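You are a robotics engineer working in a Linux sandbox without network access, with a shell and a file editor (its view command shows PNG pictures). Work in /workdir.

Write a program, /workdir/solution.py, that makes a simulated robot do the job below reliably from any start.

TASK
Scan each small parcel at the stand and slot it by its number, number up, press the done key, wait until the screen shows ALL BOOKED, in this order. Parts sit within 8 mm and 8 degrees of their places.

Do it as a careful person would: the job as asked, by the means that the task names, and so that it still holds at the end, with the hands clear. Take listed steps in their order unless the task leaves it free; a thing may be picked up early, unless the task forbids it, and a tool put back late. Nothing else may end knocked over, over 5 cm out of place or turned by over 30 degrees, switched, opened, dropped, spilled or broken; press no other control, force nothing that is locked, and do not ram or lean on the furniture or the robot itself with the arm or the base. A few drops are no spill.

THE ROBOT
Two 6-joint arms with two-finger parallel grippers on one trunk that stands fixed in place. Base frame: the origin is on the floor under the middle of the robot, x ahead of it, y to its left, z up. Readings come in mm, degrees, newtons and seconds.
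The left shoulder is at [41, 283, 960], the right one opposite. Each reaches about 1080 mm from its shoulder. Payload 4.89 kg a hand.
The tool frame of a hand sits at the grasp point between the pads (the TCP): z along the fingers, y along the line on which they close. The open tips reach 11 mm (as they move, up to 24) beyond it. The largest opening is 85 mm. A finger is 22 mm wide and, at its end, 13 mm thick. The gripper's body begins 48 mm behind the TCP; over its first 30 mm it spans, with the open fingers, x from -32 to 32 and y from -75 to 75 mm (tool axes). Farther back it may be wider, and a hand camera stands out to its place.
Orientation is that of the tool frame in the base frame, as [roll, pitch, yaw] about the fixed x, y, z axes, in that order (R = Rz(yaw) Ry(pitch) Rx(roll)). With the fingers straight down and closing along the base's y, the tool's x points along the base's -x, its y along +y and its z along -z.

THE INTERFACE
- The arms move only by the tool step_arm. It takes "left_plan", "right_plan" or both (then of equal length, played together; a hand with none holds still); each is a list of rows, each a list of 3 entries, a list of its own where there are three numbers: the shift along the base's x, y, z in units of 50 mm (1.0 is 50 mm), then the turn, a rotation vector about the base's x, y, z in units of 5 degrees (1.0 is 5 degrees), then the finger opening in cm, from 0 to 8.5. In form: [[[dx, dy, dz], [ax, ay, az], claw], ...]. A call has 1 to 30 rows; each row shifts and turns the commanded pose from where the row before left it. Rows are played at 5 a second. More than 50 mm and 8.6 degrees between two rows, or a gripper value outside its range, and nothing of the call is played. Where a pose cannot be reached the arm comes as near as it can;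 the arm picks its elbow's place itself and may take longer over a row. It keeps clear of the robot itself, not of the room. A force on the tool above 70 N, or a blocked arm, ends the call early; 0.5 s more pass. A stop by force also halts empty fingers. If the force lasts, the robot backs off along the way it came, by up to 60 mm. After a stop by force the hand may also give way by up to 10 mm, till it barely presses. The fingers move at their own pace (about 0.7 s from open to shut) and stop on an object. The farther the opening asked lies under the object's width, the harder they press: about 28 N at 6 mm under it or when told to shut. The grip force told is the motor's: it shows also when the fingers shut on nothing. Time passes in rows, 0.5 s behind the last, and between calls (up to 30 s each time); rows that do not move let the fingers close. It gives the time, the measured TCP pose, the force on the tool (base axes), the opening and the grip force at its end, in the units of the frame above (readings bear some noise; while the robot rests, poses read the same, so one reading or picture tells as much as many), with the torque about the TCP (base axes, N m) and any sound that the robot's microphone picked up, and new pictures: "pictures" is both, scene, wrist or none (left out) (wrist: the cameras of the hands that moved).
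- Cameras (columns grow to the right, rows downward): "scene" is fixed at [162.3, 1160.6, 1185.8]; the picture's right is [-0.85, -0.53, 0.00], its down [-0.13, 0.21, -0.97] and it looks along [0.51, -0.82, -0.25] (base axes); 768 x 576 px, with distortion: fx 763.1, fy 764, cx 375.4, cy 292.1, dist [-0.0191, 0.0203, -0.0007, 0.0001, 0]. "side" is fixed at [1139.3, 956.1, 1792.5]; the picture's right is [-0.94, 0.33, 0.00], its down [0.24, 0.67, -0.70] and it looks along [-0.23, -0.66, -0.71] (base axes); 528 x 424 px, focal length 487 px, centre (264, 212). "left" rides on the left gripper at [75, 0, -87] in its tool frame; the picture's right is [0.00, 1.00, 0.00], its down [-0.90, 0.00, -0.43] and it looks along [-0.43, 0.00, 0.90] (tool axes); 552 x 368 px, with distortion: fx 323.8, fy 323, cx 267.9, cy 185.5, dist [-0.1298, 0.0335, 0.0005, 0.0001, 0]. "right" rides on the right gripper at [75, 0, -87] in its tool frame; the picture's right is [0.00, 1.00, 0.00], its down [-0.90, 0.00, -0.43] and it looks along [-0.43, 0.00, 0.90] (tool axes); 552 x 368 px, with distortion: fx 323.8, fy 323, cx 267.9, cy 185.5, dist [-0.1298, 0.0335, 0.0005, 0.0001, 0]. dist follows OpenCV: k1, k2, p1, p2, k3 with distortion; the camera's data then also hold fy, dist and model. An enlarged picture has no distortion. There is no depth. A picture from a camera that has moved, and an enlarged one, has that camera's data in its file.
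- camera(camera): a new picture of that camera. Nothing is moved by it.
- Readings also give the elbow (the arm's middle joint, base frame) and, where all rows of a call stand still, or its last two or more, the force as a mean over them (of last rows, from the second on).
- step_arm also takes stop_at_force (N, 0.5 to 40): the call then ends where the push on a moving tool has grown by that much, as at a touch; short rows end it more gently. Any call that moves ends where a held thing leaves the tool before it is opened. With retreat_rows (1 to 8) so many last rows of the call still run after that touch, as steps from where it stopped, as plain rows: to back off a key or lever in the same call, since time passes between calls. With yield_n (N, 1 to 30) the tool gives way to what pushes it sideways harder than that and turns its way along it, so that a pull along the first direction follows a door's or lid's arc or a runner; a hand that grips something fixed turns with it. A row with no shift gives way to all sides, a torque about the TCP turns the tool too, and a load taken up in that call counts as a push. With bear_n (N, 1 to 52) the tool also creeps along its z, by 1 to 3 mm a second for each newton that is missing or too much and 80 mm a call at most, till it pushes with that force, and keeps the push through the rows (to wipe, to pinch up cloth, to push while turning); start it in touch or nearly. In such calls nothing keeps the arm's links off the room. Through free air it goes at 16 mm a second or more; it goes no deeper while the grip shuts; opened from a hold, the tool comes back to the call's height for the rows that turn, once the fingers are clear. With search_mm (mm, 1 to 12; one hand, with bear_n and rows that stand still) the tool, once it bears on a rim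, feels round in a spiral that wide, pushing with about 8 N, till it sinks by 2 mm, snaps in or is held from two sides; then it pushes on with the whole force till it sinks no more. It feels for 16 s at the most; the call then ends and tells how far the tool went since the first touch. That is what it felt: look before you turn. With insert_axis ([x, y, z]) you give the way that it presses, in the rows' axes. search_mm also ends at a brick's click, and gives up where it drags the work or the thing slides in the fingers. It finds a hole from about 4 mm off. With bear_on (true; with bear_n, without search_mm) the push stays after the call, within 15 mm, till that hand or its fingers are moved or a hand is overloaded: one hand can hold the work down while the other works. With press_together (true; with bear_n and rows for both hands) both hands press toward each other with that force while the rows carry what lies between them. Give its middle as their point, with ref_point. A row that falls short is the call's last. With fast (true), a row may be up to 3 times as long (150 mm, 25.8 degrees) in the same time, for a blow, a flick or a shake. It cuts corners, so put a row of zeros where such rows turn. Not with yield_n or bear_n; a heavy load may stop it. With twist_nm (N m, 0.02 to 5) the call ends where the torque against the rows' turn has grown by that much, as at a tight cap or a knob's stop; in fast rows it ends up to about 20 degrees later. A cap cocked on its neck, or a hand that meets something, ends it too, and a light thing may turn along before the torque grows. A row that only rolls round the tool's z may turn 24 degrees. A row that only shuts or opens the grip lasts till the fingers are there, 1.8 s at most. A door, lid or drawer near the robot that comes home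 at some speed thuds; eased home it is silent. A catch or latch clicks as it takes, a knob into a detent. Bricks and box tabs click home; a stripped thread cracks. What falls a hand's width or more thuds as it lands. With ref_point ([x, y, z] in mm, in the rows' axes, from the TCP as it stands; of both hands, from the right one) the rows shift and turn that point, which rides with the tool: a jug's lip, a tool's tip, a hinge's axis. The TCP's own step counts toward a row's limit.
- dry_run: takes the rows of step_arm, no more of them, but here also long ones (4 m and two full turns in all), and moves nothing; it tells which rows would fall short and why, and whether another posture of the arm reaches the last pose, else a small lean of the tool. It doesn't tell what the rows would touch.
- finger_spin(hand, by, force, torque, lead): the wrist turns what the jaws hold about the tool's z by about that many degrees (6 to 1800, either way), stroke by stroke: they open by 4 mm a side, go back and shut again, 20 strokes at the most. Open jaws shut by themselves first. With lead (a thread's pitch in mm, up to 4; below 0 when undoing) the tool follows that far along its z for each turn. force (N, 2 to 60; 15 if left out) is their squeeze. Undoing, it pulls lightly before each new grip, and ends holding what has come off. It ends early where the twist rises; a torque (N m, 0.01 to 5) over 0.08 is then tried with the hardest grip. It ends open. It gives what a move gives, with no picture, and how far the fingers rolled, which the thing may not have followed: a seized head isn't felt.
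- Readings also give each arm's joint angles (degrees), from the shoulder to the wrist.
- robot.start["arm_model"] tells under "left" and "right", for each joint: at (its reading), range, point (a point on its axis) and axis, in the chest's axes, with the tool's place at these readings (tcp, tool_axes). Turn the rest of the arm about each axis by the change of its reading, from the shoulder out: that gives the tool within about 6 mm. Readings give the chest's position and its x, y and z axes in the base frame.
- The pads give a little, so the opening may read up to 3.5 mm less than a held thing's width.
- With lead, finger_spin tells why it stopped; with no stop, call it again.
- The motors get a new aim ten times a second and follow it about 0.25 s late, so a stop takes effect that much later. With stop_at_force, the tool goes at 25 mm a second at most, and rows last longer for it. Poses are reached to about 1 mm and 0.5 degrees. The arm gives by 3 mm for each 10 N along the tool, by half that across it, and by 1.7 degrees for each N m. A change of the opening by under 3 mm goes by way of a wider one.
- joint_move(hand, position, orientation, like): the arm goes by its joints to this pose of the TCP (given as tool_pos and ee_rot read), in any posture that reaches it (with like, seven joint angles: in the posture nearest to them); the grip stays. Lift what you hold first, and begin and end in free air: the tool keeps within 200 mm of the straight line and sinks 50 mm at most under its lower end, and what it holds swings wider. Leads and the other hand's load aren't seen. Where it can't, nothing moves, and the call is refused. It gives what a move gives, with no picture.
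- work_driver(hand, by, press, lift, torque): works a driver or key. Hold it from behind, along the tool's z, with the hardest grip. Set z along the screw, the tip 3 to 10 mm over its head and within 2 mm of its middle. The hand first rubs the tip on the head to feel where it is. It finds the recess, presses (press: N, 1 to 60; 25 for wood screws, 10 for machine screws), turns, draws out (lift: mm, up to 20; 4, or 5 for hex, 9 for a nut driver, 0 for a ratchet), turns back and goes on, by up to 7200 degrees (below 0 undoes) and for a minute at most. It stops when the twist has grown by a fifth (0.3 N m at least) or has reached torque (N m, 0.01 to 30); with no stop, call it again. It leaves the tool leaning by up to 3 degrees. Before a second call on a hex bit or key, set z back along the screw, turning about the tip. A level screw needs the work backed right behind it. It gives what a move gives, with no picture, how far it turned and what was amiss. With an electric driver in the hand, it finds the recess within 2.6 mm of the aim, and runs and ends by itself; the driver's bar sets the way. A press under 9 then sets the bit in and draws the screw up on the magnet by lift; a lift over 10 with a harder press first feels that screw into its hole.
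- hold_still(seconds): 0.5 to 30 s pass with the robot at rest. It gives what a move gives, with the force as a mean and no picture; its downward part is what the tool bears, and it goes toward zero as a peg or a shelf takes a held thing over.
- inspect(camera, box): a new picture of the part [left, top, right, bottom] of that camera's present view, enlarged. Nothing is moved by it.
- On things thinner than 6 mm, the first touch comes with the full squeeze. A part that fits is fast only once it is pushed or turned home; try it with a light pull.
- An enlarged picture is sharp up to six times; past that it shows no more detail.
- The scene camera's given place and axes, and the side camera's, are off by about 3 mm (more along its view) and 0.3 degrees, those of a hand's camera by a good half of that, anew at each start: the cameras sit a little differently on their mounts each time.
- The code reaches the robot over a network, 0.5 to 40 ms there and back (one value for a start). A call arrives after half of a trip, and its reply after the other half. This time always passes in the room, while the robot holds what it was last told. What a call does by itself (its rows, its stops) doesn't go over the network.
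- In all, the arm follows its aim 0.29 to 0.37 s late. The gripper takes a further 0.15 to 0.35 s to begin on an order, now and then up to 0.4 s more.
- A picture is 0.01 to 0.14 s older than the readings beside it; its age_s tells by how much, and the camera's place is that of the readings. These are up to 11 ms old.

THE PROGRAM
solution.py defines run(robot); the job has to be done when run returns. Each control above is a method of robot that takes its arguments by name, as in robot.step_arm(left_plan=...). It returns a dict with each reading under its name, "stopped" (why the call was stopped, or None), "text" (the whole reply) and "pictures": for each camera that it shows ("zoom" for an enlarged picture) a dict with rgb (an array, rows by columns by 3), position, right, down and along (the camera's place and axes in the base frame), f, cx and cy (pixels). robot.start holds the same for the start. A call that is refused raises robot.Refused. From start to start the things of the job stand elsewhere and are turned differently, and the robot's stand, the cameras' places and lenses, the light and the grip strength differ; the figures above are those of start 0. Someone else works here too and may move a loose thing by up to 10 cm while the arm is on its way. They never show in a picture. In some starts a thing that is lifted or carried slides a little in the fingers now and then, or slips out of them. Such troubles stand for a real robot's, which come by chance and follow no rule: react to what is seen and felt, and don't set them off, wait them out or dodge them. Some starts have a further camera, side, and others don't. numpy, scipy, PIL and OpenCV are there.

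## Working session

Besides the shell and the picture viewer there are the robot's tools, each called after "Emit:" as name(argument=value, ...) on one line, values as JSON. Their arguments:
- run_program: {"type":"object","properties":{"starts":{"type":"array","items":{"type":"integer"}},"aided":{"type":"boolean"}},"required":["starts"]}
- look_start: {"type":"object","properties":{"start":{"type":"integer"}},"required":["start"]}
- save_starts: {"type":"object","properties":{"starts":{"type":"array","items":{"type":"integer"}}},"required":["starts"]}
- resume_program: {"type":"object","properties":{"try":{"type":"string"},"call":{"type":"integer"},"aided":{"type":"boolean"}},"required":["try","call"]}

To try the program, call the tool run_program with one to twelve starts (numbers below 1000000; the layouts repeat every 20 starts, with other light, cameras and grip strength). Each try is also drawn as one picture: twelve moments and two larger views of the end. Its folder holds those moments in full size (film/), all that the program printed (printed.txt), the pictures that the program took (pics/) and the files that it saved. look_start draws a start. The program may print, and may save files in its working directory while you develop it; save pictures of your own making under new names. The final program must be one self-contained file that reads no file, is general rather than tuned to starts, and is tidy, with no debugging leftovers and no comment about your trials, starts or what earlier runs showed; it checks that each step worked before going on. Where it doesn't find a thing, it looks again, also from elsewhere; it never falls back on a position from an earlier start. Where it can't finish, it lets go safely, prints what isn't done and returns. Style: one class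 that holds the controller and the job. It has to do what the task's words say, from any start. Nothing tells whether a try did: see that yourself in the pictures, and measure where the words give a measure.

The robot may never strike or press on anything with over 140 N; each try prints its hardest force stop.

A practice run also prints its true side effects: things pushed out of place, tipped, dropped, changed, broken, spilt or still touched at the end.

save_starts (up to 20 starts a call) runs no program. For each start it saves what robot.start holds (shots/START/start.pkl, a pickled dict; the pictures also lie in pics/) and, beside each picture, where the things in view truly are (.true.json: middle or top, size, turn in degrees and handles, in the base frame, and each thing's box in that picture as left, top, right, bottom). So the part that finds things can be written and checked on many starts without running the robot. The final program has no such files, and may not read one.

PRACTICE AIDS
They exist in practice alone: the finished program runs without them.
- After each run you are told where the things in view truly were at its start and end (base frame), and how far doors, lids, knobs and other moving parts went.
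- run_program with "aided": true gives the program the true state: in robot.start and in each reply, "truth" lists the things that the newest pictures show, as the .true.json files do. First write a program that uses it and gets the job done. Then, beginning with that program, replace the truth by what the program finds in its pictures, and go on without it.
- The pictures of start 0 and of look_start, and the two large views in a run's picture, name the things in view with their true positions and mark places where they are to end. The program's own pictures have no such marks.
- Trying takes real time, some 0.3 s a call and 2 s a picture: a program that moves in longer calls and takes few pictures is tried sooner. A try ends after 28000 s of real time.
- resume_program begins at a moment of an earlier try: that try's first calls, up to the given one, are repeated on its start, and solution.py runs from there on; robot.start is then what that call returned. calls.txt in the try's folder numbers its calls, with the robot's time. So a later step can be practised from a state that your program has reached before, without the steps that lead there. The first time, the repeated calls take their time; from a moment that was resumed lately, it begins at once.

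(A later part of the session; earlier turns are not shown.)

```bash
cd /workdir/dev; sed -n 1,420p p5_job.py
```

```text
# ---------------------------------------------------------------- the job

class ParcelBooker:
    """Controller and job. A step that fails raises RuntimeError; the job then looks again and plans anew."""

    def __init__(self, robot):
        self.robot = robot
        self.readings = dict(robot.start)
        chest = np.array(robot.start["chest position"])
        self.arms = {hand: arm_geometry(robot.start["arm_model"][hand], chest) for hand in HANDS}
        self.mounts = {hand: np.eye(4) for hand in HANDS}
        self.claws = {hand: WIDE_OPEN for hand in HANDS}
        self.loads = {hand: None for hand in HANDS}
        self.tray = self.table = self.scanner = self.screen = self.key = None
        self.parcels = {number: SimpleNamespace(number=number, pose=None, certainty=None, height=PARCEL_HEIGHT,
                                                scanned=False, lost_at=None, sought=False, tries=0, failed=[])
                        for number in NUMBERS}
        self.footprints, self.snags = [], []
        self.working = "left"

    # ------------------------------------------------------------ moving

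    def pose(self, hand):
        axes = Rotation.from_euler("xyz", self.readings[f"{hand}_ee_rot"], degrees=True).as_matrix()
        return frame(self.readings[f"{hand}_tool_pos"], axes @ TOOL_TO_HAND)

    def opening(self, hand):
        return self.readings[f"{hand}_gripper_width"]

    def reaches(self, hand, pose, spare=6, roll=160):
        _, spare_there, roll_there = arm_posture(self.arms[hand], pose)
        return spare_there > spare and abs(roll_there) < roll

    def between(self, hand, begin, end, pace=45.0):
        """Poses from one to another, a row apart, turning the way round that the wrist allows."""
        angles = []
        for pose in (begin, end):
            yaw, pitch, roll = Rotation.from_matrix(pose[:3, :3]).as_euler("ZYX", degrees=True)
            azimuth, _, wrist = arm_posture(self.arms[hand], pose)
            angles.append(np.array([azimuth + wrist + wrap(yaw - azimuth - wrist), -pitch, roll]))
        shift, swing = end[:3, 3] - begin[:3, 3], angles[1] - angles[0]
        count = int(max(np.linalg.norm(shift) / pace, np.abs(swing).sum() / 8)) + 1
        return [hand_pose(begin[:3, 3] + part * shift, *(angles[0] + part * swing))
                for part in np.arange(1, count + 1) / count]

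    def play(self, hand, poses, **options):
        """Plays poses as rows. Tells whether a touch, asked for in the options, ended them."""
        rows = [[((end - begin)[:3, 3] / 50).tolist(),
                 (Rotation.from_matrix(end[:3, :3] @ begin[:3, :3].T).as_rotvec(degrees=True) / 5).tolist(),
                 self.claws[hand] / 10] for begin, end in zip([self.pose(hand)] + poses, poses)]
        for first in range(0, len(rows), 30):
            before = self.pose(hand)
            reply = self.robot.step_arm(**{f"{hand}_plan": rows[first:first + 30]}, **options)
            self.readings.update(reply)
            self.check_load(hand, before)
            if reply["stopped"] and "stop_at_force" in options and "as much as was asked" in reply["stopped"]:
                return True
            if reply["stopped"]:
                raise RuntimeError(f"the {hand} arm was stopped: {reply['stopped']}")
        return False

    def move(self, hand, *waypoints, pace=45.0):
        """Goes along straight lines through the waypoints and comes to rest at the last."""
        poses = [self.pose(hand)]
        for waypoint in waypoints:
            poses += self.between(hand, poses[-1], waypoint, pace)
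        self.play(hand, poses[1:] + poses[-1:])
        if np.linalg.norm((self.pose(hand) - waypoints[-1])[:3, 3]) > 15:
            raise RuntimeError(f"the {hand} hand fell short of its goal")

    def settle(self, hand, goal):
        """Goes to a pose nearby and takes out what error is left."""
        for _ in range(4):
            self.move(hand, goal, pace=25.0)
            if distance(self.pose(hand), goal) < 0.5 and abs(self.pose(hand)[2, 3] - goal[2, 3]) < 1.5:
                break

    def feel(self, hand, goal, force):
        """Goes slowly to a pose. Tells whether it touched something on the way."""
        return self.play(hand, self.between(hand, self.pose(hand), goal, 5.0), stop_at_force=force)

    def set_claw(self, hand, opening):
        self.claws[hand] = opening
        self.play(hand, [self.pose(hand)] * 2)

    def parcel_boxes(self, but=None):
        return [parcel.pose @ parcel_box(parcel.height) for parcel in self.parcels.values()
                if parcel.pose is not None and not (but and but.number == parcel.number)]

    def obstacles(self, but=None):
        """Boxes round all that is known to stand on the table."""
        fixtures = ((self.tray, TRAY_BOX), (self.key, KEY_BOX), (self.scanner, SCANNER_BOX), (self.scanner, STAND_BOX),
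                    (self.screen, SCREEN_BOX))
        return self.parcel_boxes(but) + [pose @ box(*ends) for pose, ends in fixtures if pose is not None]

    def surroundings(self, parcel):
        """The obstacles near a parcel, and the table under it."""
        own = parcel.pose @ parcel_box(parcel.height)
        table = frame((*own[:2, 3], self.table)) @ box((-400, -400, -40), (400, 400, 0))
        return [part for part in self.obstacles(but=parcel) if gap([part], [own]) < 250] + [table]

    def ceiling(self, but=None):
        """The level above which there is no parcel."""
        return max([self.table + TRAY_HEIGHT - SLOT_DEPTH + PARCEL_HEIGHT]
                   + [apply(part, CORNERS)[:, 2].max() for part in self.parcel_boxes(but)])

    def hand_boxes(self, hand):
        """The gripper and its load, in the hand's frame."""
        load = self.loads[hand]
        if load is None:
            return gripper_boxes(self.claws[hand])
        return np.concatenate([gripper_boxes(PARCEL_WIDTH), [load.hold @ parcel_box(load.parcel.height)]])

    def go_round(self, hand, goal):
        """Goes to a pose above the parcels by a way that keeps clear of what stands on the table."""
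        here, boxes, obstacles = self.pose(hand), self.hand_boxes(hand), self.obstacles()
        enough = min(20, gap(here @ boxes, obstacles), gap(goal @ boxes, obstacles)) - 2
        routes = [[goal]]
        for shift in (-70 * X, 50 * Z, 60 * Z - 50 * X, -150 * X, 140 * Z - 100 * X):
            routes += [[shifted(here, shift), goal], [shifted(goal, shift), goal],
                       [shifted(here, shift), shifted(goal, shift), goal]]
        for route in routes:
            poses = [pose for begin, end in zip([here] + route, route) for pose in self.between(hand, begin, end, 25)]
            if all(self.reaches(hand, pose, 0, 173) and gap(pose @ boxes, obstacles) > enough for pose in poses):
                return self.move(hand, *route, pace=45.0 if self.loads[hand] is None else 35.0)
        raise RuntimeError(f"the {hand} hand has no clear way to its goal")

    def rise(self, hand):
        """Goes straight up till the hand is above anything that may stand or lie on the table."""
        here = self.pose(hand)
        poses = [shifted(here, lift * Z) for lift in np.arange(self.table + 205 - here[2, 3], 10, -10)]
        for pose in poses:
            if self.reaches(hand, pose, 0, 180):
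                return self.move(hand, pose, pace=25.0)

    def watch_pose(self):
        """The pose from which the right hand reads the screen."""
        return aimed(apply(self.screen, (-440, -280, 170)), apply(self.screen, (0, 0, 35)))

    def is_at(self, hand, pose):
        return np.abs(self.pose(hand) - pose).max() < 8

    def take_turn(self, hand, goal):
        """Gets the other hand out of this one's way: to its own side, or the right one to where it sees the screen."""
        self.working, other = hand, "right" if hand == "left" else "left"
        waits = [hand_pose(self.arms[other].base * (1, 1.25, 1) + (480, 0, 100))]
        if other == "right" and self.screen is not None \
                and min(distance(self.watch_pose(), pose) for pose in (goal, self.pose(hand))) > 240:
            waits.append(self.watch_pose())
        if not any(self.is_at(other, pose) for pose in waits):
            self.go_round(other, waits[-1])

    def travel(self, hand, goal):
        self.take_turn(hand, goal)
        self.go_round(hand, goal)

    # ------------------------------------------------------------ looking

    def look(self, hand):
        view = make_view(self.robot.camera(camera=hand)["pictures"][hand], self.mounts[hand])
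        hide(view, self.pose(hand) @ gripper_boxes(round(self.opening(hand)))[:6])
        return view

    def views(self, hand, poses):
        """Pictures from those of the poses that the hand can reach."""
        for pose in poses:
            if self.reaches(hand, pose) and gap(pose @ self.hand_boxes(hand), self.obstacles()) > 15:
                self.travel(hand, pose)
                yield self.look(hand)

    def views_round(self, hand, point):
        """Pictures of a point from all sides and at different slopes."""
        turns = ((0, -15, 200), (-70, 0, 210), (-35, 18, 260), (35, 18, 260), (70, 0, 210), (0, 0, 300))
        return self.views(hand, [aimed(point - turn(Z, yaw) @ turn(Y, -CAMERA_SLOPE - pitch) @ (-Z * (far + 90)), point)
                                 for yaw, pitch, far in turns])

    def find_tray(self):
        """Finds the tray, and with its tags the error of the left camera's mount."""
        search = [hand_pose((x, y, 1080)) for x in (620, 760, 480) for y in (330, 130, 530)]
        for view in self.views("left", search):
            found = (tray_in(view, z) for z in (770, 700, 840))
            tray = next((tray for tray in found if tray is not None), None)
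            if tray is None:
                continue
            middle = apply(tray, tag_place(3) + ROW_PITCH / 2 * X)
            mount, places = fit_mount([fit for view in self.views_round("left", middle) for fit in tags_in(view, tray)])
            if len(places) > 5 and tray_through(places)[1] < 2:
                self.mounts["left"], self.tray = mount, tray_through(places)[0]
                self.table = self.tray[2, 3] - TRAY_HEIGHT
                return
        raise RuntimeError("the tray was not found")

    def find_bar(self, hand, pixels_in, name):
        """Finds the scanner's window or the screen's green line, looking ahead from several places."""
        side = np.sign(self.arms[hand].base[1])
        eyes = [np.array([500, side * y, self.table + 320]) for y in (230, 30, 430)]
        search = [aimed(eye, eye + turn(Z, -side * yaw) @ (500, 0, -190)) for yaw in (10, 40, -20) for eye in eyes]
        sightings = []
        for view in self.views(hand, search):
            pixels = pixels_in(view)
            if pixels is not None:
                for earlier in sightings[::-1]:
                    pose = locate_bar([earlier, (view, pixels)])
                    if pose is not None and 60 < pose[2, 3] - self.table < 300:
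                        return pose
                sightings.append((view, pixels))
        raise RuntimeError(f"the {name} was not found")

    def find_key(self):
        """Finds the done key: first where it was last seen, then all over the table."""
        z = self.table + KEY_HEIGHT
        search = [hand_pose((x, y, z + 290)) for x in (640, 780) for y in (60, -120, 300)]
        if self.key is not None:
            search.insert(0, shifted(self.key, (-20, 0, 170)))
        for view in self.views("left", search):
            self.note_parcels(view)
            place = green_key(view, z)
            if place is not None:
                self.key = frame(place)
                return
        raise RuntimeError("the done key was not found")

    def labels_in(self, view, any_slope=False):
        """The labels in a view: those that are where they were believed to be, then any others."""
        def good(fit, least):
            return fit.score > least and fit.share > 0.8 and 10 < fit.pose[2, 3] - self.table < 200 and underlined(fit)

        known = [fit_label(view, parcel.number, parcel.pose) for parcel in self.parcels.values()
                 if parcel.pose is not None and visible(view, parcel.pose, (5, 3), 12.0).all()]
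        fits = [fit for fit in known if good(fit, 0.93)]
        z = self.table + PARCEL_HEIGHT - 8
        half = min(330, 1.1 * (view.pose[2, 3] - z))
        for guess in print_candidates(view, "label", frame(on_level(view, view.k[:2, 2], z)[0]), half, 16):
            if all(distance(guess, fit.pose) > 25 for fit in fits):
                fit = read_print(view, "label", guess)
                if good(fit, 0.88) and fit.pose[2, 3] > self.table + 55:
                    fits.append(fit_label(view, fit.number, fit.pose))
        if any_slope:
            places = [fit.pose[:3, 3] for fit in fits] + [apply(self.tray, tag_place(number)) for number in NUMBERS]
            fits += [fit for fit in sloping_labels(view, places) if good(fit, 0.93) and fit.share > 0.99]
        return list({fit.number: fit for fit in sorted(fits, key=lambda fit: fit.score)}.values())

    def note_parcels(self, view, any_slope=False):
        """Brings the parcels' poses up to date with a view. Gives the numbers seen."""
        held = [load.parcel.number for load in self.loads.values() if load]
        fits = [fit for fit in self.labels_in(view, any_slope) if fit.number not in held]
        for fit in fits:
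            parcel, place, certainty = self.parcels[fit.number], fit.pose[:3, 3], certainty_of(fit)
            if parcel.pose is not None:
                change = place - parcel.pose[:3, 3]
                doubt = np.linalg.inv(certainty) + np.linalg.inv(parcel.certainty)
                if change @ np.linalg.solve(doubt, change) < 9:
                    certainty = certainty + parcel.certainty / 2
                    place = place - np.linalg.solve(certainty, parcel.certainty / 2 @ change)
            parcel.pose, parcel.certainty = frame(place, fit.pose[:3, :3]), certainty
            height = place[2] - self.table - (TRAY_HEIGHT - SLOT_DEPTH) * self.over_tray(parcel.pose)
            if tilt_of(parcel.pose) < 1 and 55 < height < PARCEL_HEIGHT + 5:
                parcel.height = height
                self.footprints.append(place[:2])
        return [fit.number for fit in fits]

    def see_again(self, hand, parcel):
        """Makes sure with a new picture, or a second from higher up, that a parcel is at hand."""
        if parcel.number not in self.note_parcels(self.look(hand)):
            self.rise(hand)
            if parcel.number not in self.note_parcels(self.look(hand), any_slope=True):
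                self.lose(parcel, self.pose(hand)[:3, 3])
                raise RuntimeError(f"parcel {parcel.number} is not where it should be")

    def calibrate_right(self):
        """Finds the error of the right camera's mount from the parcels' labels."""
        search = [hand_pose((x, y, self.table + 340)) for x in (640, 780) for y in (-300, -100, -500)]
        for view in self.views("right", search):
            places = [fit.pose[:3, 3] for fit in self.labels_in(view)]
            if len(places) > 2:
                middle = np.mean(sorted(places, key=lambda place: place[0])[:5], 0)
                mount, _ = fit_mount([fit for view in self.views_round("right", middle) for fit in self.labels_in(view)])
                if mount is not None:
                    self.mounts["right"] = mount
                    return
        raise RuntimeError("too few parcels were found")

    def lose(self, parcel, place):
        """Forgets a parcel's pose, so that it will be looked for round this place."""
        parcel.pose, parcel.lost_at, parcel.sought = None, np.r_[place[:2], self.table], False

    def missing(self):
        return [parcel for parcel in self.parcels.values() if parcel.pose is None]

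    def find_parcels(self):
        """Looks over the table till every parcel has been seen."""
        z = self.table + 320
        for hand, ys, yaw in (("right", (-330, -110), 0), ("left", (20, 330), 0),
                              ("right", (-520, -200), 30), ("left", (150, -80), -30)):
            for view in self.views(hand, [hand_pose((x, y, z), yaw, pitch) for y in ys
                                          for x, pitch in ((620, -5), (800, 5))]):
                self.note_parcels(view, any_slope=any(parcel.tries for parcel in self.missing()))
                if not self.missing():
                    return

    def hands_by(self, place):
        """The hands, the one that is nearer to a place first."""
        return sorted(HANDS, key=lambda hand: np.linalg.norm(place - self.arms[hand].base))

    def fallen_body(self, views, parcel):
        """The pose of the upper side of a parcel that lies on the tray or the table, as the views show it; or None."""
        found = []
        for floor, known in ((self.tray[2, 3], [part for part in self.obstacles() if part[2, 3] > self.tray[2, 3]]),
                             (self.table, self.obstacles())):
            for view in views:
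                hide(view, known)
            middle = np.r_[parcel.lost_at[:2], floor + USUAL_WIDTH]
            score, top = lying_parcel(views, middle, parcel.height, 300, range(0, 180, 4), 2)
            _, top = lying_parcel(views, top[:3, 3], parcel.height, 85, heading(top[:, 0]) + np.arange(-4, 5), 1)
            if score > 0.72 and self.over_tray(top) == (floor > self.table):
                found.append((score, top))
        return max(found, key=lambda body: body[0], default=(0, None))[1]

    def look_at_sides(self, parcel, top):
        """Finds the label of a lying parcel. If one of its long sides is bare and the other hidden, it is on that."""
        hidden = []
        for side in (-90, 90):
            label = top @ frame(-USUAL_WIDTH / 2 * Z, turn(X, side)) @ frame(parcel.height / 2 * Z)
            place, spot = label[:3, 3], label @ box((-20, -8, 8), (20, 8, 12))
            sights = [turn(Z, yaw) @ label[:3, 2] * slope + Z for slope in (0.9, 0.6) for yaw in (0, 30, -30, 50, -50)]
            poses = [aimed(place + 180 * sight, place) for sight in sights
                     if gap(swept([spot], sight), self.obstacles()) > 0]
            views = (view for hand in self.hands_by(place) for view in self.views(hand, poses))
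            seen = []
            for view in itertools.islice(views, 3):
                seen.append(view)
                if parcel.number in self.note_parcels(view, any_slope=True):
                    return
            hidden += [label] * (not seen)
        if len(hidden) == 1:
            parcel.pose, parcel.certainty = hidden[0], np.eye(3) / 25

    def search(self, parcel):
        """Looks for a lost parcel: for its label from above, then for its body in case it fell, then all round."""
        place = parcel.lost_at
        hand = self.hands_by(place)[0]
        above = [aimed(place + (-back, aside, 350), place) for back in (130, 240, 340) for aside in (0, 130, -130)]
        views = []
        for view in itertools.islice(self.views(hand, above), 6):
            views.append(view)
            if parcel.number in self.note_parcels(view, any_slope=True):
                return
        top = self.fallen_body(views, parcel)
        if top is not None:
            self.look_at_sides(parcel, top)
        around = [hand_pose(place + turn(Z, yaw) @ (-back, 0, 185), yaw) for back in (130, 40, 220)
                  for yaw in (0, 50, 100, 150, -150, -100, -50)]
        for view in self.views(hand, around if parcel.pose is None else []):
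            if parcel.number in self.note_parcels(view, any_slope=True):
                return

    def read_screen(self):
        """What the screen says. Looks for the screen anew if it can't be read where it was."""
        lens = self.robot.start["pictures"]["right"]
        bounds = [round(lens[middle] + side * part * lens["f"]) for side in (-1, 1)
                  for middle, part in (("cx", 0.33), ("cy", 0.26))]
        for attempt in range(4):
            if attempt > 1:
                self.screen = self.find_bar("right", count_line, "screen")
            if not self.is_at("right", self.watch_pose()):
                self.go_round("right", self.watch_pose())
            zoom = self.robot.inspect(camera="right", box=bounds)["pictures"]["zoom"]
            text = screen_text(make_view(zoom, self.mounts["right"]), self.screen)
            if text:
                return text
        raise RuntimeError("the screen can't be read")

    def screen_comes_to(self, words, seconds):
        """Tells whether the screen's message comes to end in these words within so many seconds."""
        for _ in range(seconds):
            self.readings.update(self.robot.hold_still(seconds=1))
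            self.check_load("left", self.pose("left"))
            if self.read_screen().message[-len(words):] == words:
                return True
        return False

    # ------------------------------------------------------------ the tray

    def slot(self, number):
        """The pose of the middle of a slot's floor."""
        return self.tray @ frame(tag_place(number) + (ROW_PITCH / 2, 0, -SLOT_DEPTH))

    def over_tray(self, pose):
        return bool(np.all(np.abs(apply(np.linalg.inv(self.tray @ box(*TRAY_BOX)), pose[:3, 3])[:2]) < 1))

    def is_slotted(self, parcel):
        if parcel.pose is None:
            return False
        relative = np.linalg.inv(self.slot(parcel.number)) @ parcel.pose
        return np.hypot(*relative[:2, 3]) < 6 and abs(wrap(heading(relative[:, 0]), 180)) < 6 \
            and tilt_of(relative) < 1 and relative[2, 3] < PARCEL_HEIGHT + 5

    def check_tray(self):
        """Looks whether every parcel still stands in its slot."""
        middle = self.slot(3)[:3, 3] + ROW_PITCH / 2 * X
        seen = set()
        for view in self.views("left", [hand_pose(middle + (-70, aside, 260)) for aside in (90, -90, 0)]):
            seen.update(self.note_parcels(view))
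        for number in set(NUMBERS) - seen:
            self.lose(self.parcels[number], self.slot(number)[:3, 3])

    def standing(self, parcel, hold, floor):
        """The hand's pose that stands a held parcel on a floor, with the hand's x along the floor's."""
        return floor @ level_pose(parcel.height * Z, 0 if hold[0, 0] > 0 else 180) @ np.linalg.inv(hold)

    # ------------------------------------------------------------ planning

    def lift_for(self, parcel):
        """How far to lift a parcel for it to pass over the others."""
        return self.ceiling(but=parcel) + 16 - apply(parcel.pose @ parcel_box(parcel.height), CORNERS)[:, 2].min()

    def grasp_styles(self, hand, parcel, for_slot):
        """Ways to set the hand on a parcel's top, easiest first.

        Each has its effort, a name, the hand's pose, and the way along the parcel's sides by which it comes and goes."""
```

```bash
cd /workdir/dev; sed -n 420,869p p5_job.py
```

```text
        Each has its effort, a name, the hand's pose, and the way along the parcel's sides by which it comes and goes."""
        pitches, rolls, offsets = ((0, 10), (0,), (0, 12)) if for_slot else \
            ((0, 10, 20, 28, 36, 44), (0, 5, 10), (0, 12, 24, 34, 44))
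        pitches, rolls, offsets = (sorted({*sizes, *(-size for size in sizes)}) for sizes in (pitches, rolls, offsets))
        along, across = parcel.pose[:3, :2].T
        styles = []
        for yaw, pitch, roll in itertools.product((0, 180), pitches, rolls):
            top = parcel.pose @ hand_pose(0, yaw, pitch, roll)
            lean = tilt_of(top)
            for offset, way in itertools.product(offsets * (lean < 46), [Z] + [top[:3, 2]] * (abs(pitch) > 10)):
                name = hand, yaw, offset
                effort = (abs(pitch) + lean) / 16 + abs(roll) / 2 + (offset / 15) ** 2 + (way is not Z) \
                    + 4 * parcel.failed.count(name)
                way = way - (way @ across) * across
                styles.append((effort, name, shifted(top, offset * along), way / way[2]))
        return sorted(styles, key=lambda style: style[0])

    def plan_grasp(self, hand, parcel, for_slot, limit=np.inf):
        """The best grasp across a parcel's top, or None. One that is not for the slot may lean, to reach farther."""
        own, near = parcel.pose @ parcel_box(parcel.height), self.surroundings(parcel)
        best, snug, lift = None, min(0, gap([own], near)), self.lift_for(parcel) - 8
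        for effort, name, top, way in self.grasp_styles(hand, parcel, for_slot):
            if effort >= limit:
                break
            if not (self.reaches(hand, top) and self.reaches(hand, shifted(top, lift * way))):
                continue
            if gap(swept([own], way), near) < snug - 2 or gap(swept(top @ gripper_boxes(49), way), near) < -4:
                continue
            effort += max(0, abs(arm_posture(self.arms[hand], top)[2]) - 100) / 40
            askew = 15 * abs(top[:3, 2] @ parcel.pose[:3, 1])
            depths = self.depths_for_slot(parcel, np.linalg.inv(top) @ parcel.pose) if for_slot else GRASP_DEPTHS[:-1]
            for depth in depths:
                pose = shifted(top, -depth * parcel.pose[:3, 2])
                room, opening = max((min((opening - PARCEL_WIDTH) / 2 - askew + 0.5,
                                         gap(swept(pose @ gripper_boxes(opening), way), near) + 1), opening)
                                    for opening in (49, 51, 53, 56, 60, 66))
                room = min(room, gap(pose @ gripper_boxes(opening)[6:], [own]) + 2)
                cost = effort + (depths[0] - depth) / 6 + 0.6 * max(0, 5 - room) ** 2
                if room > 1 and cost < limit:
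                    limit = cost
                    best = SimpleNamespace(hand=hand, parcel=parcel, for_slot=for_slot, pose=pose, way=way,
                                           opening=opening, cost=cost, room=room, name=name)
                if room >= 5:
                    break
        return best

    def depths_for_slot(self, parcel, hold):
        """How deep the left hand may take a parcel, beginning from this hold, and still have room at its slot."""
        level = self.standing(parcel, hold, self.slot(parcel.number))
        if not self.reaches("left", shifted(level, PARCEL_HEIGHT * Z), 2):
            return []
        others = self.parcel_boxes(but=parcel) + self.snags
        if gap([level @ hold @ parcel_box(parcel.height)], others) < 0:
            return []
        rooms = [gap(shifted(level, -depth * Z) @ gripper_boxes(PARCEL_WIDTH + 6), others) for depth in GRASP_DEPTHS]
        return [depth for depth, room in zip(GRASP_DEPTHS, rooms) if room > np.clip(max(rooms) - 5, -1, 2.5)]

    def next_grasp(self, parcels, limits=(4, 9)):
        """A grasp on a parcel that the left hand can take to its slot, else on one to bring nearer; or None.

        The easy ones come first, beginning in front of the scanner."""
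        def rank(grasp):
            return grasp.cost + 2 * grasp.parcel.tries + distance(grasp.pose, self.scanner @ frame(-130 * X)) / 100

        for limit, uses in itertools.product(limits, ([("left", True)], [(hand, False) for hand in HANDS])):
            grasps = [self.plan_grasp(hand, parcel, for_slot, limit) for parcel in parcels for hand, for_slot in uses]
            if any(grasps):
                return min(filter(None, grasps), key=rank)
        return None

    def plan_tip(self, parcel):
        """A hand and a path that stand up a parcel which lies on its side; or None."""
        if not 46 <= tilt_of(parcel.pose) < 115 or abs(parcel.pose[2, 0]) > 0.3:
            return None
        own, near = parcel.pose @ parcel_box(parcel.height), self.surroundings(parcel)
        foot = apply(own, -Z) - USUAL_WIDTH / 2 * parcel.pose[:3, 1] * np.sign(parcel.pose[2, 1])
        floor = self.tray[2, 3] if self.over_tray(frame(foot)) else self.table
        upright = level_pose((*foot[:2], floor), heading(parcel.pose[:, 2])) \
            @ box((-PARCEL_WIDTH, -PARCEL_LENGTH / 2, 8), (0, PARCEL_LENGTH / 2, parcel.height))
        if foot[2] > floor + 8 or gap([upright], near) < 2:
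            return None
        for lean, hand, yaw in itertools.product((45, 32, 20), self.hands_by(foot), (0, 180)):
            path = tipping_path(parcel, yaw, lean)
            boxes = [*swept(path[0] @ gripper_boxes(SHUT), Z), *(pose @ part for pose in path[-4:]
                                                                 for part in gripper_boxes(SHUT))]
            if all(self.reaches(hand, pose, roll=168) for pose in path + [shifted(path[0], 90 * Z)]) \
                    and gap(boxes, near) > 3:
                return SimpleNamespace(hand=hand, parcel=parcel, path=path, cost=(45 - lean) / 20)
        return None

    def plan_draw(self, parcel):
        """A hand and a path that draw a parcel to where it can be taken or stood up, or else nearer; or None.

        The fingertips press on its middle. A standing parcel is only drawn lengthwise, lest it fall over."""
        own, near = parcel.pose @ parcel_box(parcel.height), self.surroundings(parcel)
        top = max((apply(own, side * axis) for side in (1, -1) for axis in (X, Y, Z)), key=lambda face: face[2])
        home, standing = frame(np.r_[np.median(self.footprints, 0), 0]), tilt_of(parcel.pose) < 46
        snug, options = min(2, gap([own], near[:-1])) - 3, []
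        for yaw, far in itertools.product(range(0, 360, 180 if standing else 30), (50, 100, 150)):
            way = turn(Z, heading(parcel.pose[:, 0]) + yaw) @ X
            moved = SimpleNamespace(**{**vars(parcel), "pose": shifted(parcel.pose, far * way)})
            if gap(swept([own], way, range(10, far + 1, 20)), near[:-1]) < snug \
                    or self.on_table(top + far * way) < min(10, self.on_table(top) + 10):
                continue
            for pitch, hand, swing in itertools.product((0, 15, 30, 42), self.hands_by(top), (0, 45, -45)):
                first = hand_pose(top, heading(top - self.arms[hand].base), pitch) @ hand_pose(0, swing) \
                    @ frame((FINGER_WIDTH / 2 * (pitch > 0), 0, FINGER_REACH))
                last = shifted(first, far * way)
                path = self.between(hand, first, last, 8.0)
                boxes = [*swept(first @ gripper_boxes(SHUT), Z), *swept(last @ gripper_boxes(SHUT), Z),
                         *swept(first @ gripper_boxes(SHUT), way, range(0, far, 25))]
                if all(self.reaches(hand, shifted(pose, lift * Z)) for pose in (first, last) for lift in (-8, 90)) \
                        and gap(boxes, near) > 5:
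                    solved = self.next_grasp([moved]) if standing else self.plan_tip(moved)
                    cost = distance(moved.pose, home) + far / 2 + 40 * (solved.cost if solved else 15)
                    options.append((cost, SimpleNamespace(hand=hand, parcel=parcel, path=[first] + path)))
                    break
        return min(options, key=lambda option: option[0], default=(0, None))[1]

    def on_table(self, place):
        """How far a place lies within the part of the table where things have been seen to stand."""
        tray = apply(self.tray @ box(*TRAY_BOX), 0.7 * CORNERS)[:, :2]
        outline = cv2.convexHull(np.float32(np.vstack(self.footprints + [self.key[:2, 3], tray])))
        return cv2.pointPolygonTest(outline, (float(place[0]), float(place[1])), True)

    def free_spot(self, hand):
        """A floor for the held parcel, with room round it, from which the left hand can take it upright."""
        load = self.loads[hand]
        known = np.array(self.footprints + [self.key[:2, 3]])
        others = self.obstacles() + self.snags
        spots = []
        for x, y in itertools.product(*(np.arange(low, high, 25) for low, high in zip(known.min(0), known.max(0)))):
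            if self.on_table((x, y)) < 10:
                continue
            for yaw in (0, 25, -25, 60):
                floor = level_pose((x, y, self.table), yaw)
                pose = self.standing(load.parcel, load.hold, floor)
                if self.reaches(hand, shifted(pose, 110 * Z), 12, 140) \
                        and self.reaches("left", shifted(floor, 200 * Z), 25):
                    room = min(gap([floor @ box((-65, -45, 0), (65, 45, 90))], others),
                               gap(pose @ gripper_boxes(60), others))
                    spots.append((min(room, 45) - distance(floor, self.pose(hand)) / 40 - abs(yaw) / 10, room, floor))
        _, room, floor = max(spots, key=lambda spot: spot[0], default=(0, 0, None))
        if room < 3:
            raise RuntimeError("there is no free spot on the table")
        return floor

    # ------------------------------------------------------------ handling a parcel

    def check_load(self, hand, before):
        """Makes sure that the hand still has its load. A loss is felt late, so the parcel lies back along the way."""
        load = self.loads[hand]
        if load and (self.opening(hand) < 0.7 * PARCEL_WIDTH or "left the tool" in (self.readings["stopped"] or "")):
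            back = (before - self.pose(hand))[:3, 3]
            self.loads[hand] = None
            self.lose(load.parcel, self.pose(hand)[:3, 3] + back * 70 / max(140, np.linalg.norm(back)))
            raise RuntimeError(f"parcel {load.parcel.number} slipped out of the {hand} hand")

    def label_in_hand(self, hand, number, hold):
        """How the parcel sits between the fingers, as the hand's camera sees it near the given hold; or None."""
        view, pose = self.look(hand), self.pose(hand)
        fit = fit_print(view, "label", number, pose @ hold, tilting=True)
        if fit.score < 0.88:
            guesses = [rate_print(view, "label", number, pose @ frame((x, 0, z), turn(Y, pitch)) @ hold)
                       for x in range(-24, 25, 3) for z in range(-24, 9, 4) for pitch in range(-24, 25, 12)]
            for guess in sorted(guesses, key=lambda guess: -guess.score)[:6]:
                again = fit_print(view, "label", number, guess.pose, tilting=True)
                fit = max(fit, again, key=lambda fit: fit.score)
        return np.linalg.inv(pose) @ fit.pose if fit.score > 0.85 else None

    def update_hold(self, hand):
        """Looks how the held parcel sits now. Tells whether it could be seen."""
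        load = self.loads[hand]
        hold = self.label_in_hand(hand, load.parcel.number, load.hold)
        if hold is not None:
            load.hold = hold
        return hold is not None

    def hover(self, grasp):
        """The pose on the way to a grasp at which the fingers just clear any parcel."""
        return shifted(grasp.pose, (self.ceiling() + FINGER_REACH + 3 - grasp.pose[2, 3]) * grasp.way)

    def approach(self, grasp):
        """Brings the hand over a parcel, following it if it was moved. Gives the grasp as planned from there."""
        hand, parcel = grasp.hand, grasp.parcel
        for _ in range(5):
            self.claws[hand] = max(grasp.opening, 60)
            hover = self.hover(grasp)
            self.travel(hand, hover)
            self.see_again(hand, parcel)
            grasp = self.plan_grasp(hand, parcel, grasp.for_slot)
            if grasp is None:
                raise RuntimeError(f"parcel {parcel.number} can't be taken that way any more")
            change = np.abs(self.hover(grasp) - hover)
            if change[:3, 3].max() < 14 and change[:3, :3].max() < 0.2:
                return grasp
        raise RuntimeError(f"parcel {parcel.number} keeps moving")

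    def pick(self, grasp):
        """Takes a parcel and lifts it."""
        hand, parcel = grasp.hand, grasp.parcel
        grasp = self.approach(grasp)
        parcel.failed.append(grasp.name)
        self.claws[hand] = grasp.opening
        self.settle(hand, self.hover(grasp))
        for goal in (shifted(grasp.pose, 18 * grasp.way), grasp.pose):
            if self.feel(hand, goal, 4):
                self.move(hand, shifted(self.pose(hand), 15 * grasp.way), self.hover(grasp))
                raise RuntimeError(f"a finger met something on its way down to parcel {parcel.number}")
        self.set_claw(hand, SHUT)
        if not PARCEL_WIDTH - 9 < self.opening(hand) < PARCEL_WIDTH + 3:
            self.set_claw(hand, min(WIDE_OPEN, max(grasp.opening, self.opening(hand) + 6)))
            self.move(hand, self.hover(grasp))
            raise RuntimeError(f"the fingers did not close on the sides of parcel {parcel.number}")
        here, lift = self.pose(hand), self.lift_for(parcel)
        self.loads[hand] = SimpleNamespace(parcel=parcel, hold=np.linalg.inv(here) @ parcel.pose)
        parcel.pose = None
        self.move(hand, shifted(here, 15 * grasp.way), shifted(here, lift * grasp.way), pace=25.0)
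        self.update_hold(hand)
        parcel.failed.clear()

    def set_down(self, hand, floor, rim):
        """Stands the held parcel on a floor that lies so far below a rim, lets go and looks at it."""
        load = self.loads[hand]
        parcel = load.parcel

        def over(height, nudge=0.0):
            return shifted(self.standing(parcel, load.hold, floor), height * Z + nudge * floor[:3, 0])

        def snagged():
            self.snags.append(shifted(floor, PARCEL_HEIGHT * Z) @ parcel_box(PARCEL_HEIGHT))
            for lost in self.missing():
                self.lose(lost, floor[:3, 3])
            self.move(hand, shifted(self.pose(hand), 15 * Z), over(clear), pace=25.0)
            return RuntimeError(f"parcel {parcel.number} met something on its way down")

        clear = self.ceiling() + 12 - floor[2, 3]
        unturned = frame(over(clear)[:3, 3], self.pose(hand)[:3, :3])
        if rim and self.reaches(hand, unturned):
            self.travel(hand, unturned)
        self.travel(hand, over(clear))
        if not self.update_hold(hand) and rim:
            raise RuntimeError(f"the label of parcel {parcel.number} can't be seen in the hand")
        self.settle(hand, over(clear))
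        if self.feel(hand, over(rim + 14), 8):
            raise snagged()
        for nudge in (0, 0, 2, -2, 4, -4):
            self.update_hold(hand)
            self.settle(hand, over(rim + 9, nudge))
            if not (rim and self.feel(hand, over(rim - 7, nudge), 3)):
                break
            self.move(hand, over(rim + 12))
        else:
            raise snagged()
        self.feel(hand, over(-5), 4)
        rest = self.pose(hand) @ load.hold
        if rest[2, 3] - parcel.height - floor[2, 3] > 6:
            raise snagged()
        self.loads[hand] = None
        self.lose(parcel, rest[:3, 3])
        self.set_claw(hand, self.opening(hand) + 9)
        self.move(hand, shifted(self.pose(hand), 45 * Z), over(clear), pace=25.0)
        self.see_again(hand, parcel)

    def scan(self):
        """Passes the held parcel's waybill along the scanner's window till the screen names its slot."""
        load = self.loads["left"]
        parcel = load.parcel
        for side, (far, drop) in itertools.product((90, -90), ((115, 15), (150, 15), (210, 30), (170, -5))):
            sweep = [self.scanner @ level_pose((-far, aside, parcel.height / 2 - drop), side) @ np.linalg.inv(load.hold)
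                     for aside in (-32, 32)]
            if all(self.reaches("left", pose) for pose in sweep):
                self.travel("left", sweep[0])
                self.move("left", sweep[1], pace=12.0)
                if self.screen_comes_to(["SLOT", parcel.number], 2):
                    parcel.scanned = True
                    return
        self.free_hand()
        self.scanner = self.find_bar("left", red_window, "scanner")
        raise RuntimeError(f"the scanner does not read parcel {parcel.number}")

    def handle(self, grasp):
        """Takes a parcel by way of the scanner to its slot, or else to a spot where the left hand gets at it."""
        parcel = grasp.parcel
        parcel.tries += 1
        self.pick(grasp)
        if grasp.for_slot:
            if not parcel.scanned:
                self.scan()
            self.set_down("left", self.slot(parcel.number), SLOT_DEPTH)
            if not self.is_slotted(parcel):
                raise RuntimeError(f"parcel {parcel.number} does not sit right in its slot")
        else:
            self.set_down(grasp.hand, self.free_spot(grasp.hand), 0)

    def set_on(self, plan):
        """Sets the shut fingertips on a parcel at the beginning of a path. Gives the path as it lies from there."""
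        hand, parcel, first = plan.hand, plan.parcel, plan.path[0]
        parcel.tries += 1
        self.set_claw(hand, SHUT)
        above = shifted(first, (self.ceiling() + FINGER_REACH + 15 - first[2, 3]) * Z)
        self.travel(hand, above)
        self.settle(hand, above)
        self.lose(parcel, plan.path[-4][:3, 3])
        if not self.feel(hand, shifted(first, -12 * Z), 2.5) or self.pose(hand)[2, 3] > first[2, 3] + 12:
            raise RuntimeError(f"the fingertips did not come down on parcel {parcel.number}")
        return [shifted(pose, (self.pose(hand) - first)[:3, 3]) for pose in plan.path]

    def stand_up(self, plan):
        """Tips a parcel from its side onto its foot."""
        hand, path = plan.hand, self.set_on(plan)
        self.play(hand, path[:1] * 4 + path[1:-3], bear_n=8, bear_on=True)
        drift = (self.pose(hand) - path[-4])[:3, 3]
        for goal in path[-3:]:
            self.feel(hand, shifted(goal, drift), 15)
        self.free_hand()

    def draw(self, plan):
        """Draws a parcel along under the fingertips."""
        hand, path = plan.hand, self.set_on(plan)
        self.play(hand, path[:1] * 4 + path[1:], bear_n=4)
        self.move(hand, shifted(self.pose(hand), 30 * Z), pace=10.0)
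        self.free_hand()

    def free_hand(self):
        """Brings the working hand up, and puts down what it still holds."""
        hand = self.working
        self.take_turn(hand, self.pose(hand))
        self.rise(hand)
        if self.loads[hand]:
            self.set_down(hand, self.free_spot(hand), 0)
        self.set_claw(hand, WIDE_OPEN)

    # ------------------------------------------------------------ the whole

    def persist(self, step, troubles):
        """Repeats a step till it tells that it is done, through so many troubles at the most."""
        for attempt in range(troubles):
            try:
                if attempt and self.table is not None:
                    self.free_hand()
                while not step():
                    pass
                return
            except (RuntimeError, self.robot.Refused) as trouble:
                print(f"{trouble}; trying again")
        raise RuntimeError("there were too many troubles")

    def survey(self):
        self.find_tray()
        self.scanner = self.find_bar("left", red_window, "scanner")
        self.find_key()
        self.calibrate_right()
        self.screen = self.find_bar("right", count_line, "screen")
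        self.find_parcels()
        return True

    def unfinished(self):
        return [parcel for parcel in self.parcels.values() if not (parcel.scanned and self.is_slotted(parcel))]

    def next_step(self, parcels):
        """The next thing to do with one of these parcels, as a method and its plan; or None.

        A fallen parcel is stood up as soon as there is room. Drawing one along is the last resort."""
        for parcel in parcels:
            if plan := self.plan_tip(parcel):
                return self.stand_up, plan
        astray = [parcel for parcel in parcels
                  if self.over_tray(parcel.pose) or parcel.pose[2, 3] > self.table + PARCEL_HEIGHT + 12]
        awaited = [parcel for parcel in parcels
                   if any(self.depths_for_slot(parcel, hand_pose(0, 0, pitch)) for pitch in (0, 10, -10))]
        for group in (astray, awaited):
            if grasp := self.next_grasp(group):
                return self.handle, grasp
            for parcel in group:
                if plan := self.plan_draw(parcel):
                    return self.draw, plan
            if grasp := self.next_grasp(group, [np.inf]):
                return self.handle, grasp
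        return None

    def slot_next(self):
        """Takes one step with one parcel. Tells whether nothing is left that can be done."""
        for parcel in self.missing():
            if not parcel.sought:
                if parcel.pose is None and parcel.lost_at is not None:
                    self.search(parcel)
                if parcel.pose is None:
                    self.find_parcels()
                parcel.sought = True
        if not self.unfinished():
            self.check_tray()
            return not self.unfinished()
        todo = [parcel for parcel in self.unfinished() if parcel.tries < 15]
        lost = [parcel for parcel in todo if parcel.pose is None]
        step = self.next_step([parcel for parcel in todo if parcel.pose is not None])
        if step:
            step[0](step[1])
        elif lost or self.snags:
            self.snags.clear()
            for parcel in lost:
                parcel.sought, parcel.tries = False, parcel.tries + 5
        else:
            return True
        return False

    def press_key(self):
        """Presses the done key with shut fingers, and waits for the screen's answer."""
        self.find_key()
        self.set_claw("left", SHUT)
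        near = shifted(self.key, (FINGER_REACH + 11) * Z)
        self.travel("left", shifted(near, 100 * Z))
        self.move("left", shifted(near, 30 * Z))
        self.settle("left", near)
        touched = self.feel("left", shifted(near, -22 * Z), 8)
        self.move("left", shifted(near, 140 * Z))
        self.set_claw("left", WIDE_OPEN)
        if not self.screen_comes_to(["ALL", "BOOKED"], 30 if touched else 5):
            raise RuntimeError("the screen does not show ALL BOOKED")
        return True

    def let_go(self):
        """Leaves the working hand empty and clear; a parcel that can't be put on a free spot is lowered where it is."""
        hand = self.working
        try:
            self.free_hand()
        except RuntimeError:
            if self.loads[hand]:
                self.loads[hand] = None
                self.feel(hand, frame((*self.pose(hand)[:2, 3], self.table + 40), self.pose(hand)[:3, :3]), 4)
                self.set_claw(hand, min(WIDE_OPEN, self.opening(hand) + 9))
                self.rise(hand)

    def run(self):
        try:
            self.persist(self.survey, 3)
            self.persist(self.slot_next, 40)
            if self.unfinished():
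                raise RuntimeError("no way is left to get at the remaining parcels")
            self.persist(self.press_key, 3)
            print("All ten parcels are scanned and slotted, and the screen shows ALL BOOKED.")
        except RuntimeError as trouble:
            print(f"Not finished: {trouble}. Parcels not scanned and slotted: "
                  f"{[parcel.number for parcel in self.unfinished()]}. The screen has not shown ALL BOOKED.")
            with contextlib.suppress(RuntimeError, self.robot.Refused):
                self.let_go()


def run(robot):
    ParcelBooker(robot).run()
```

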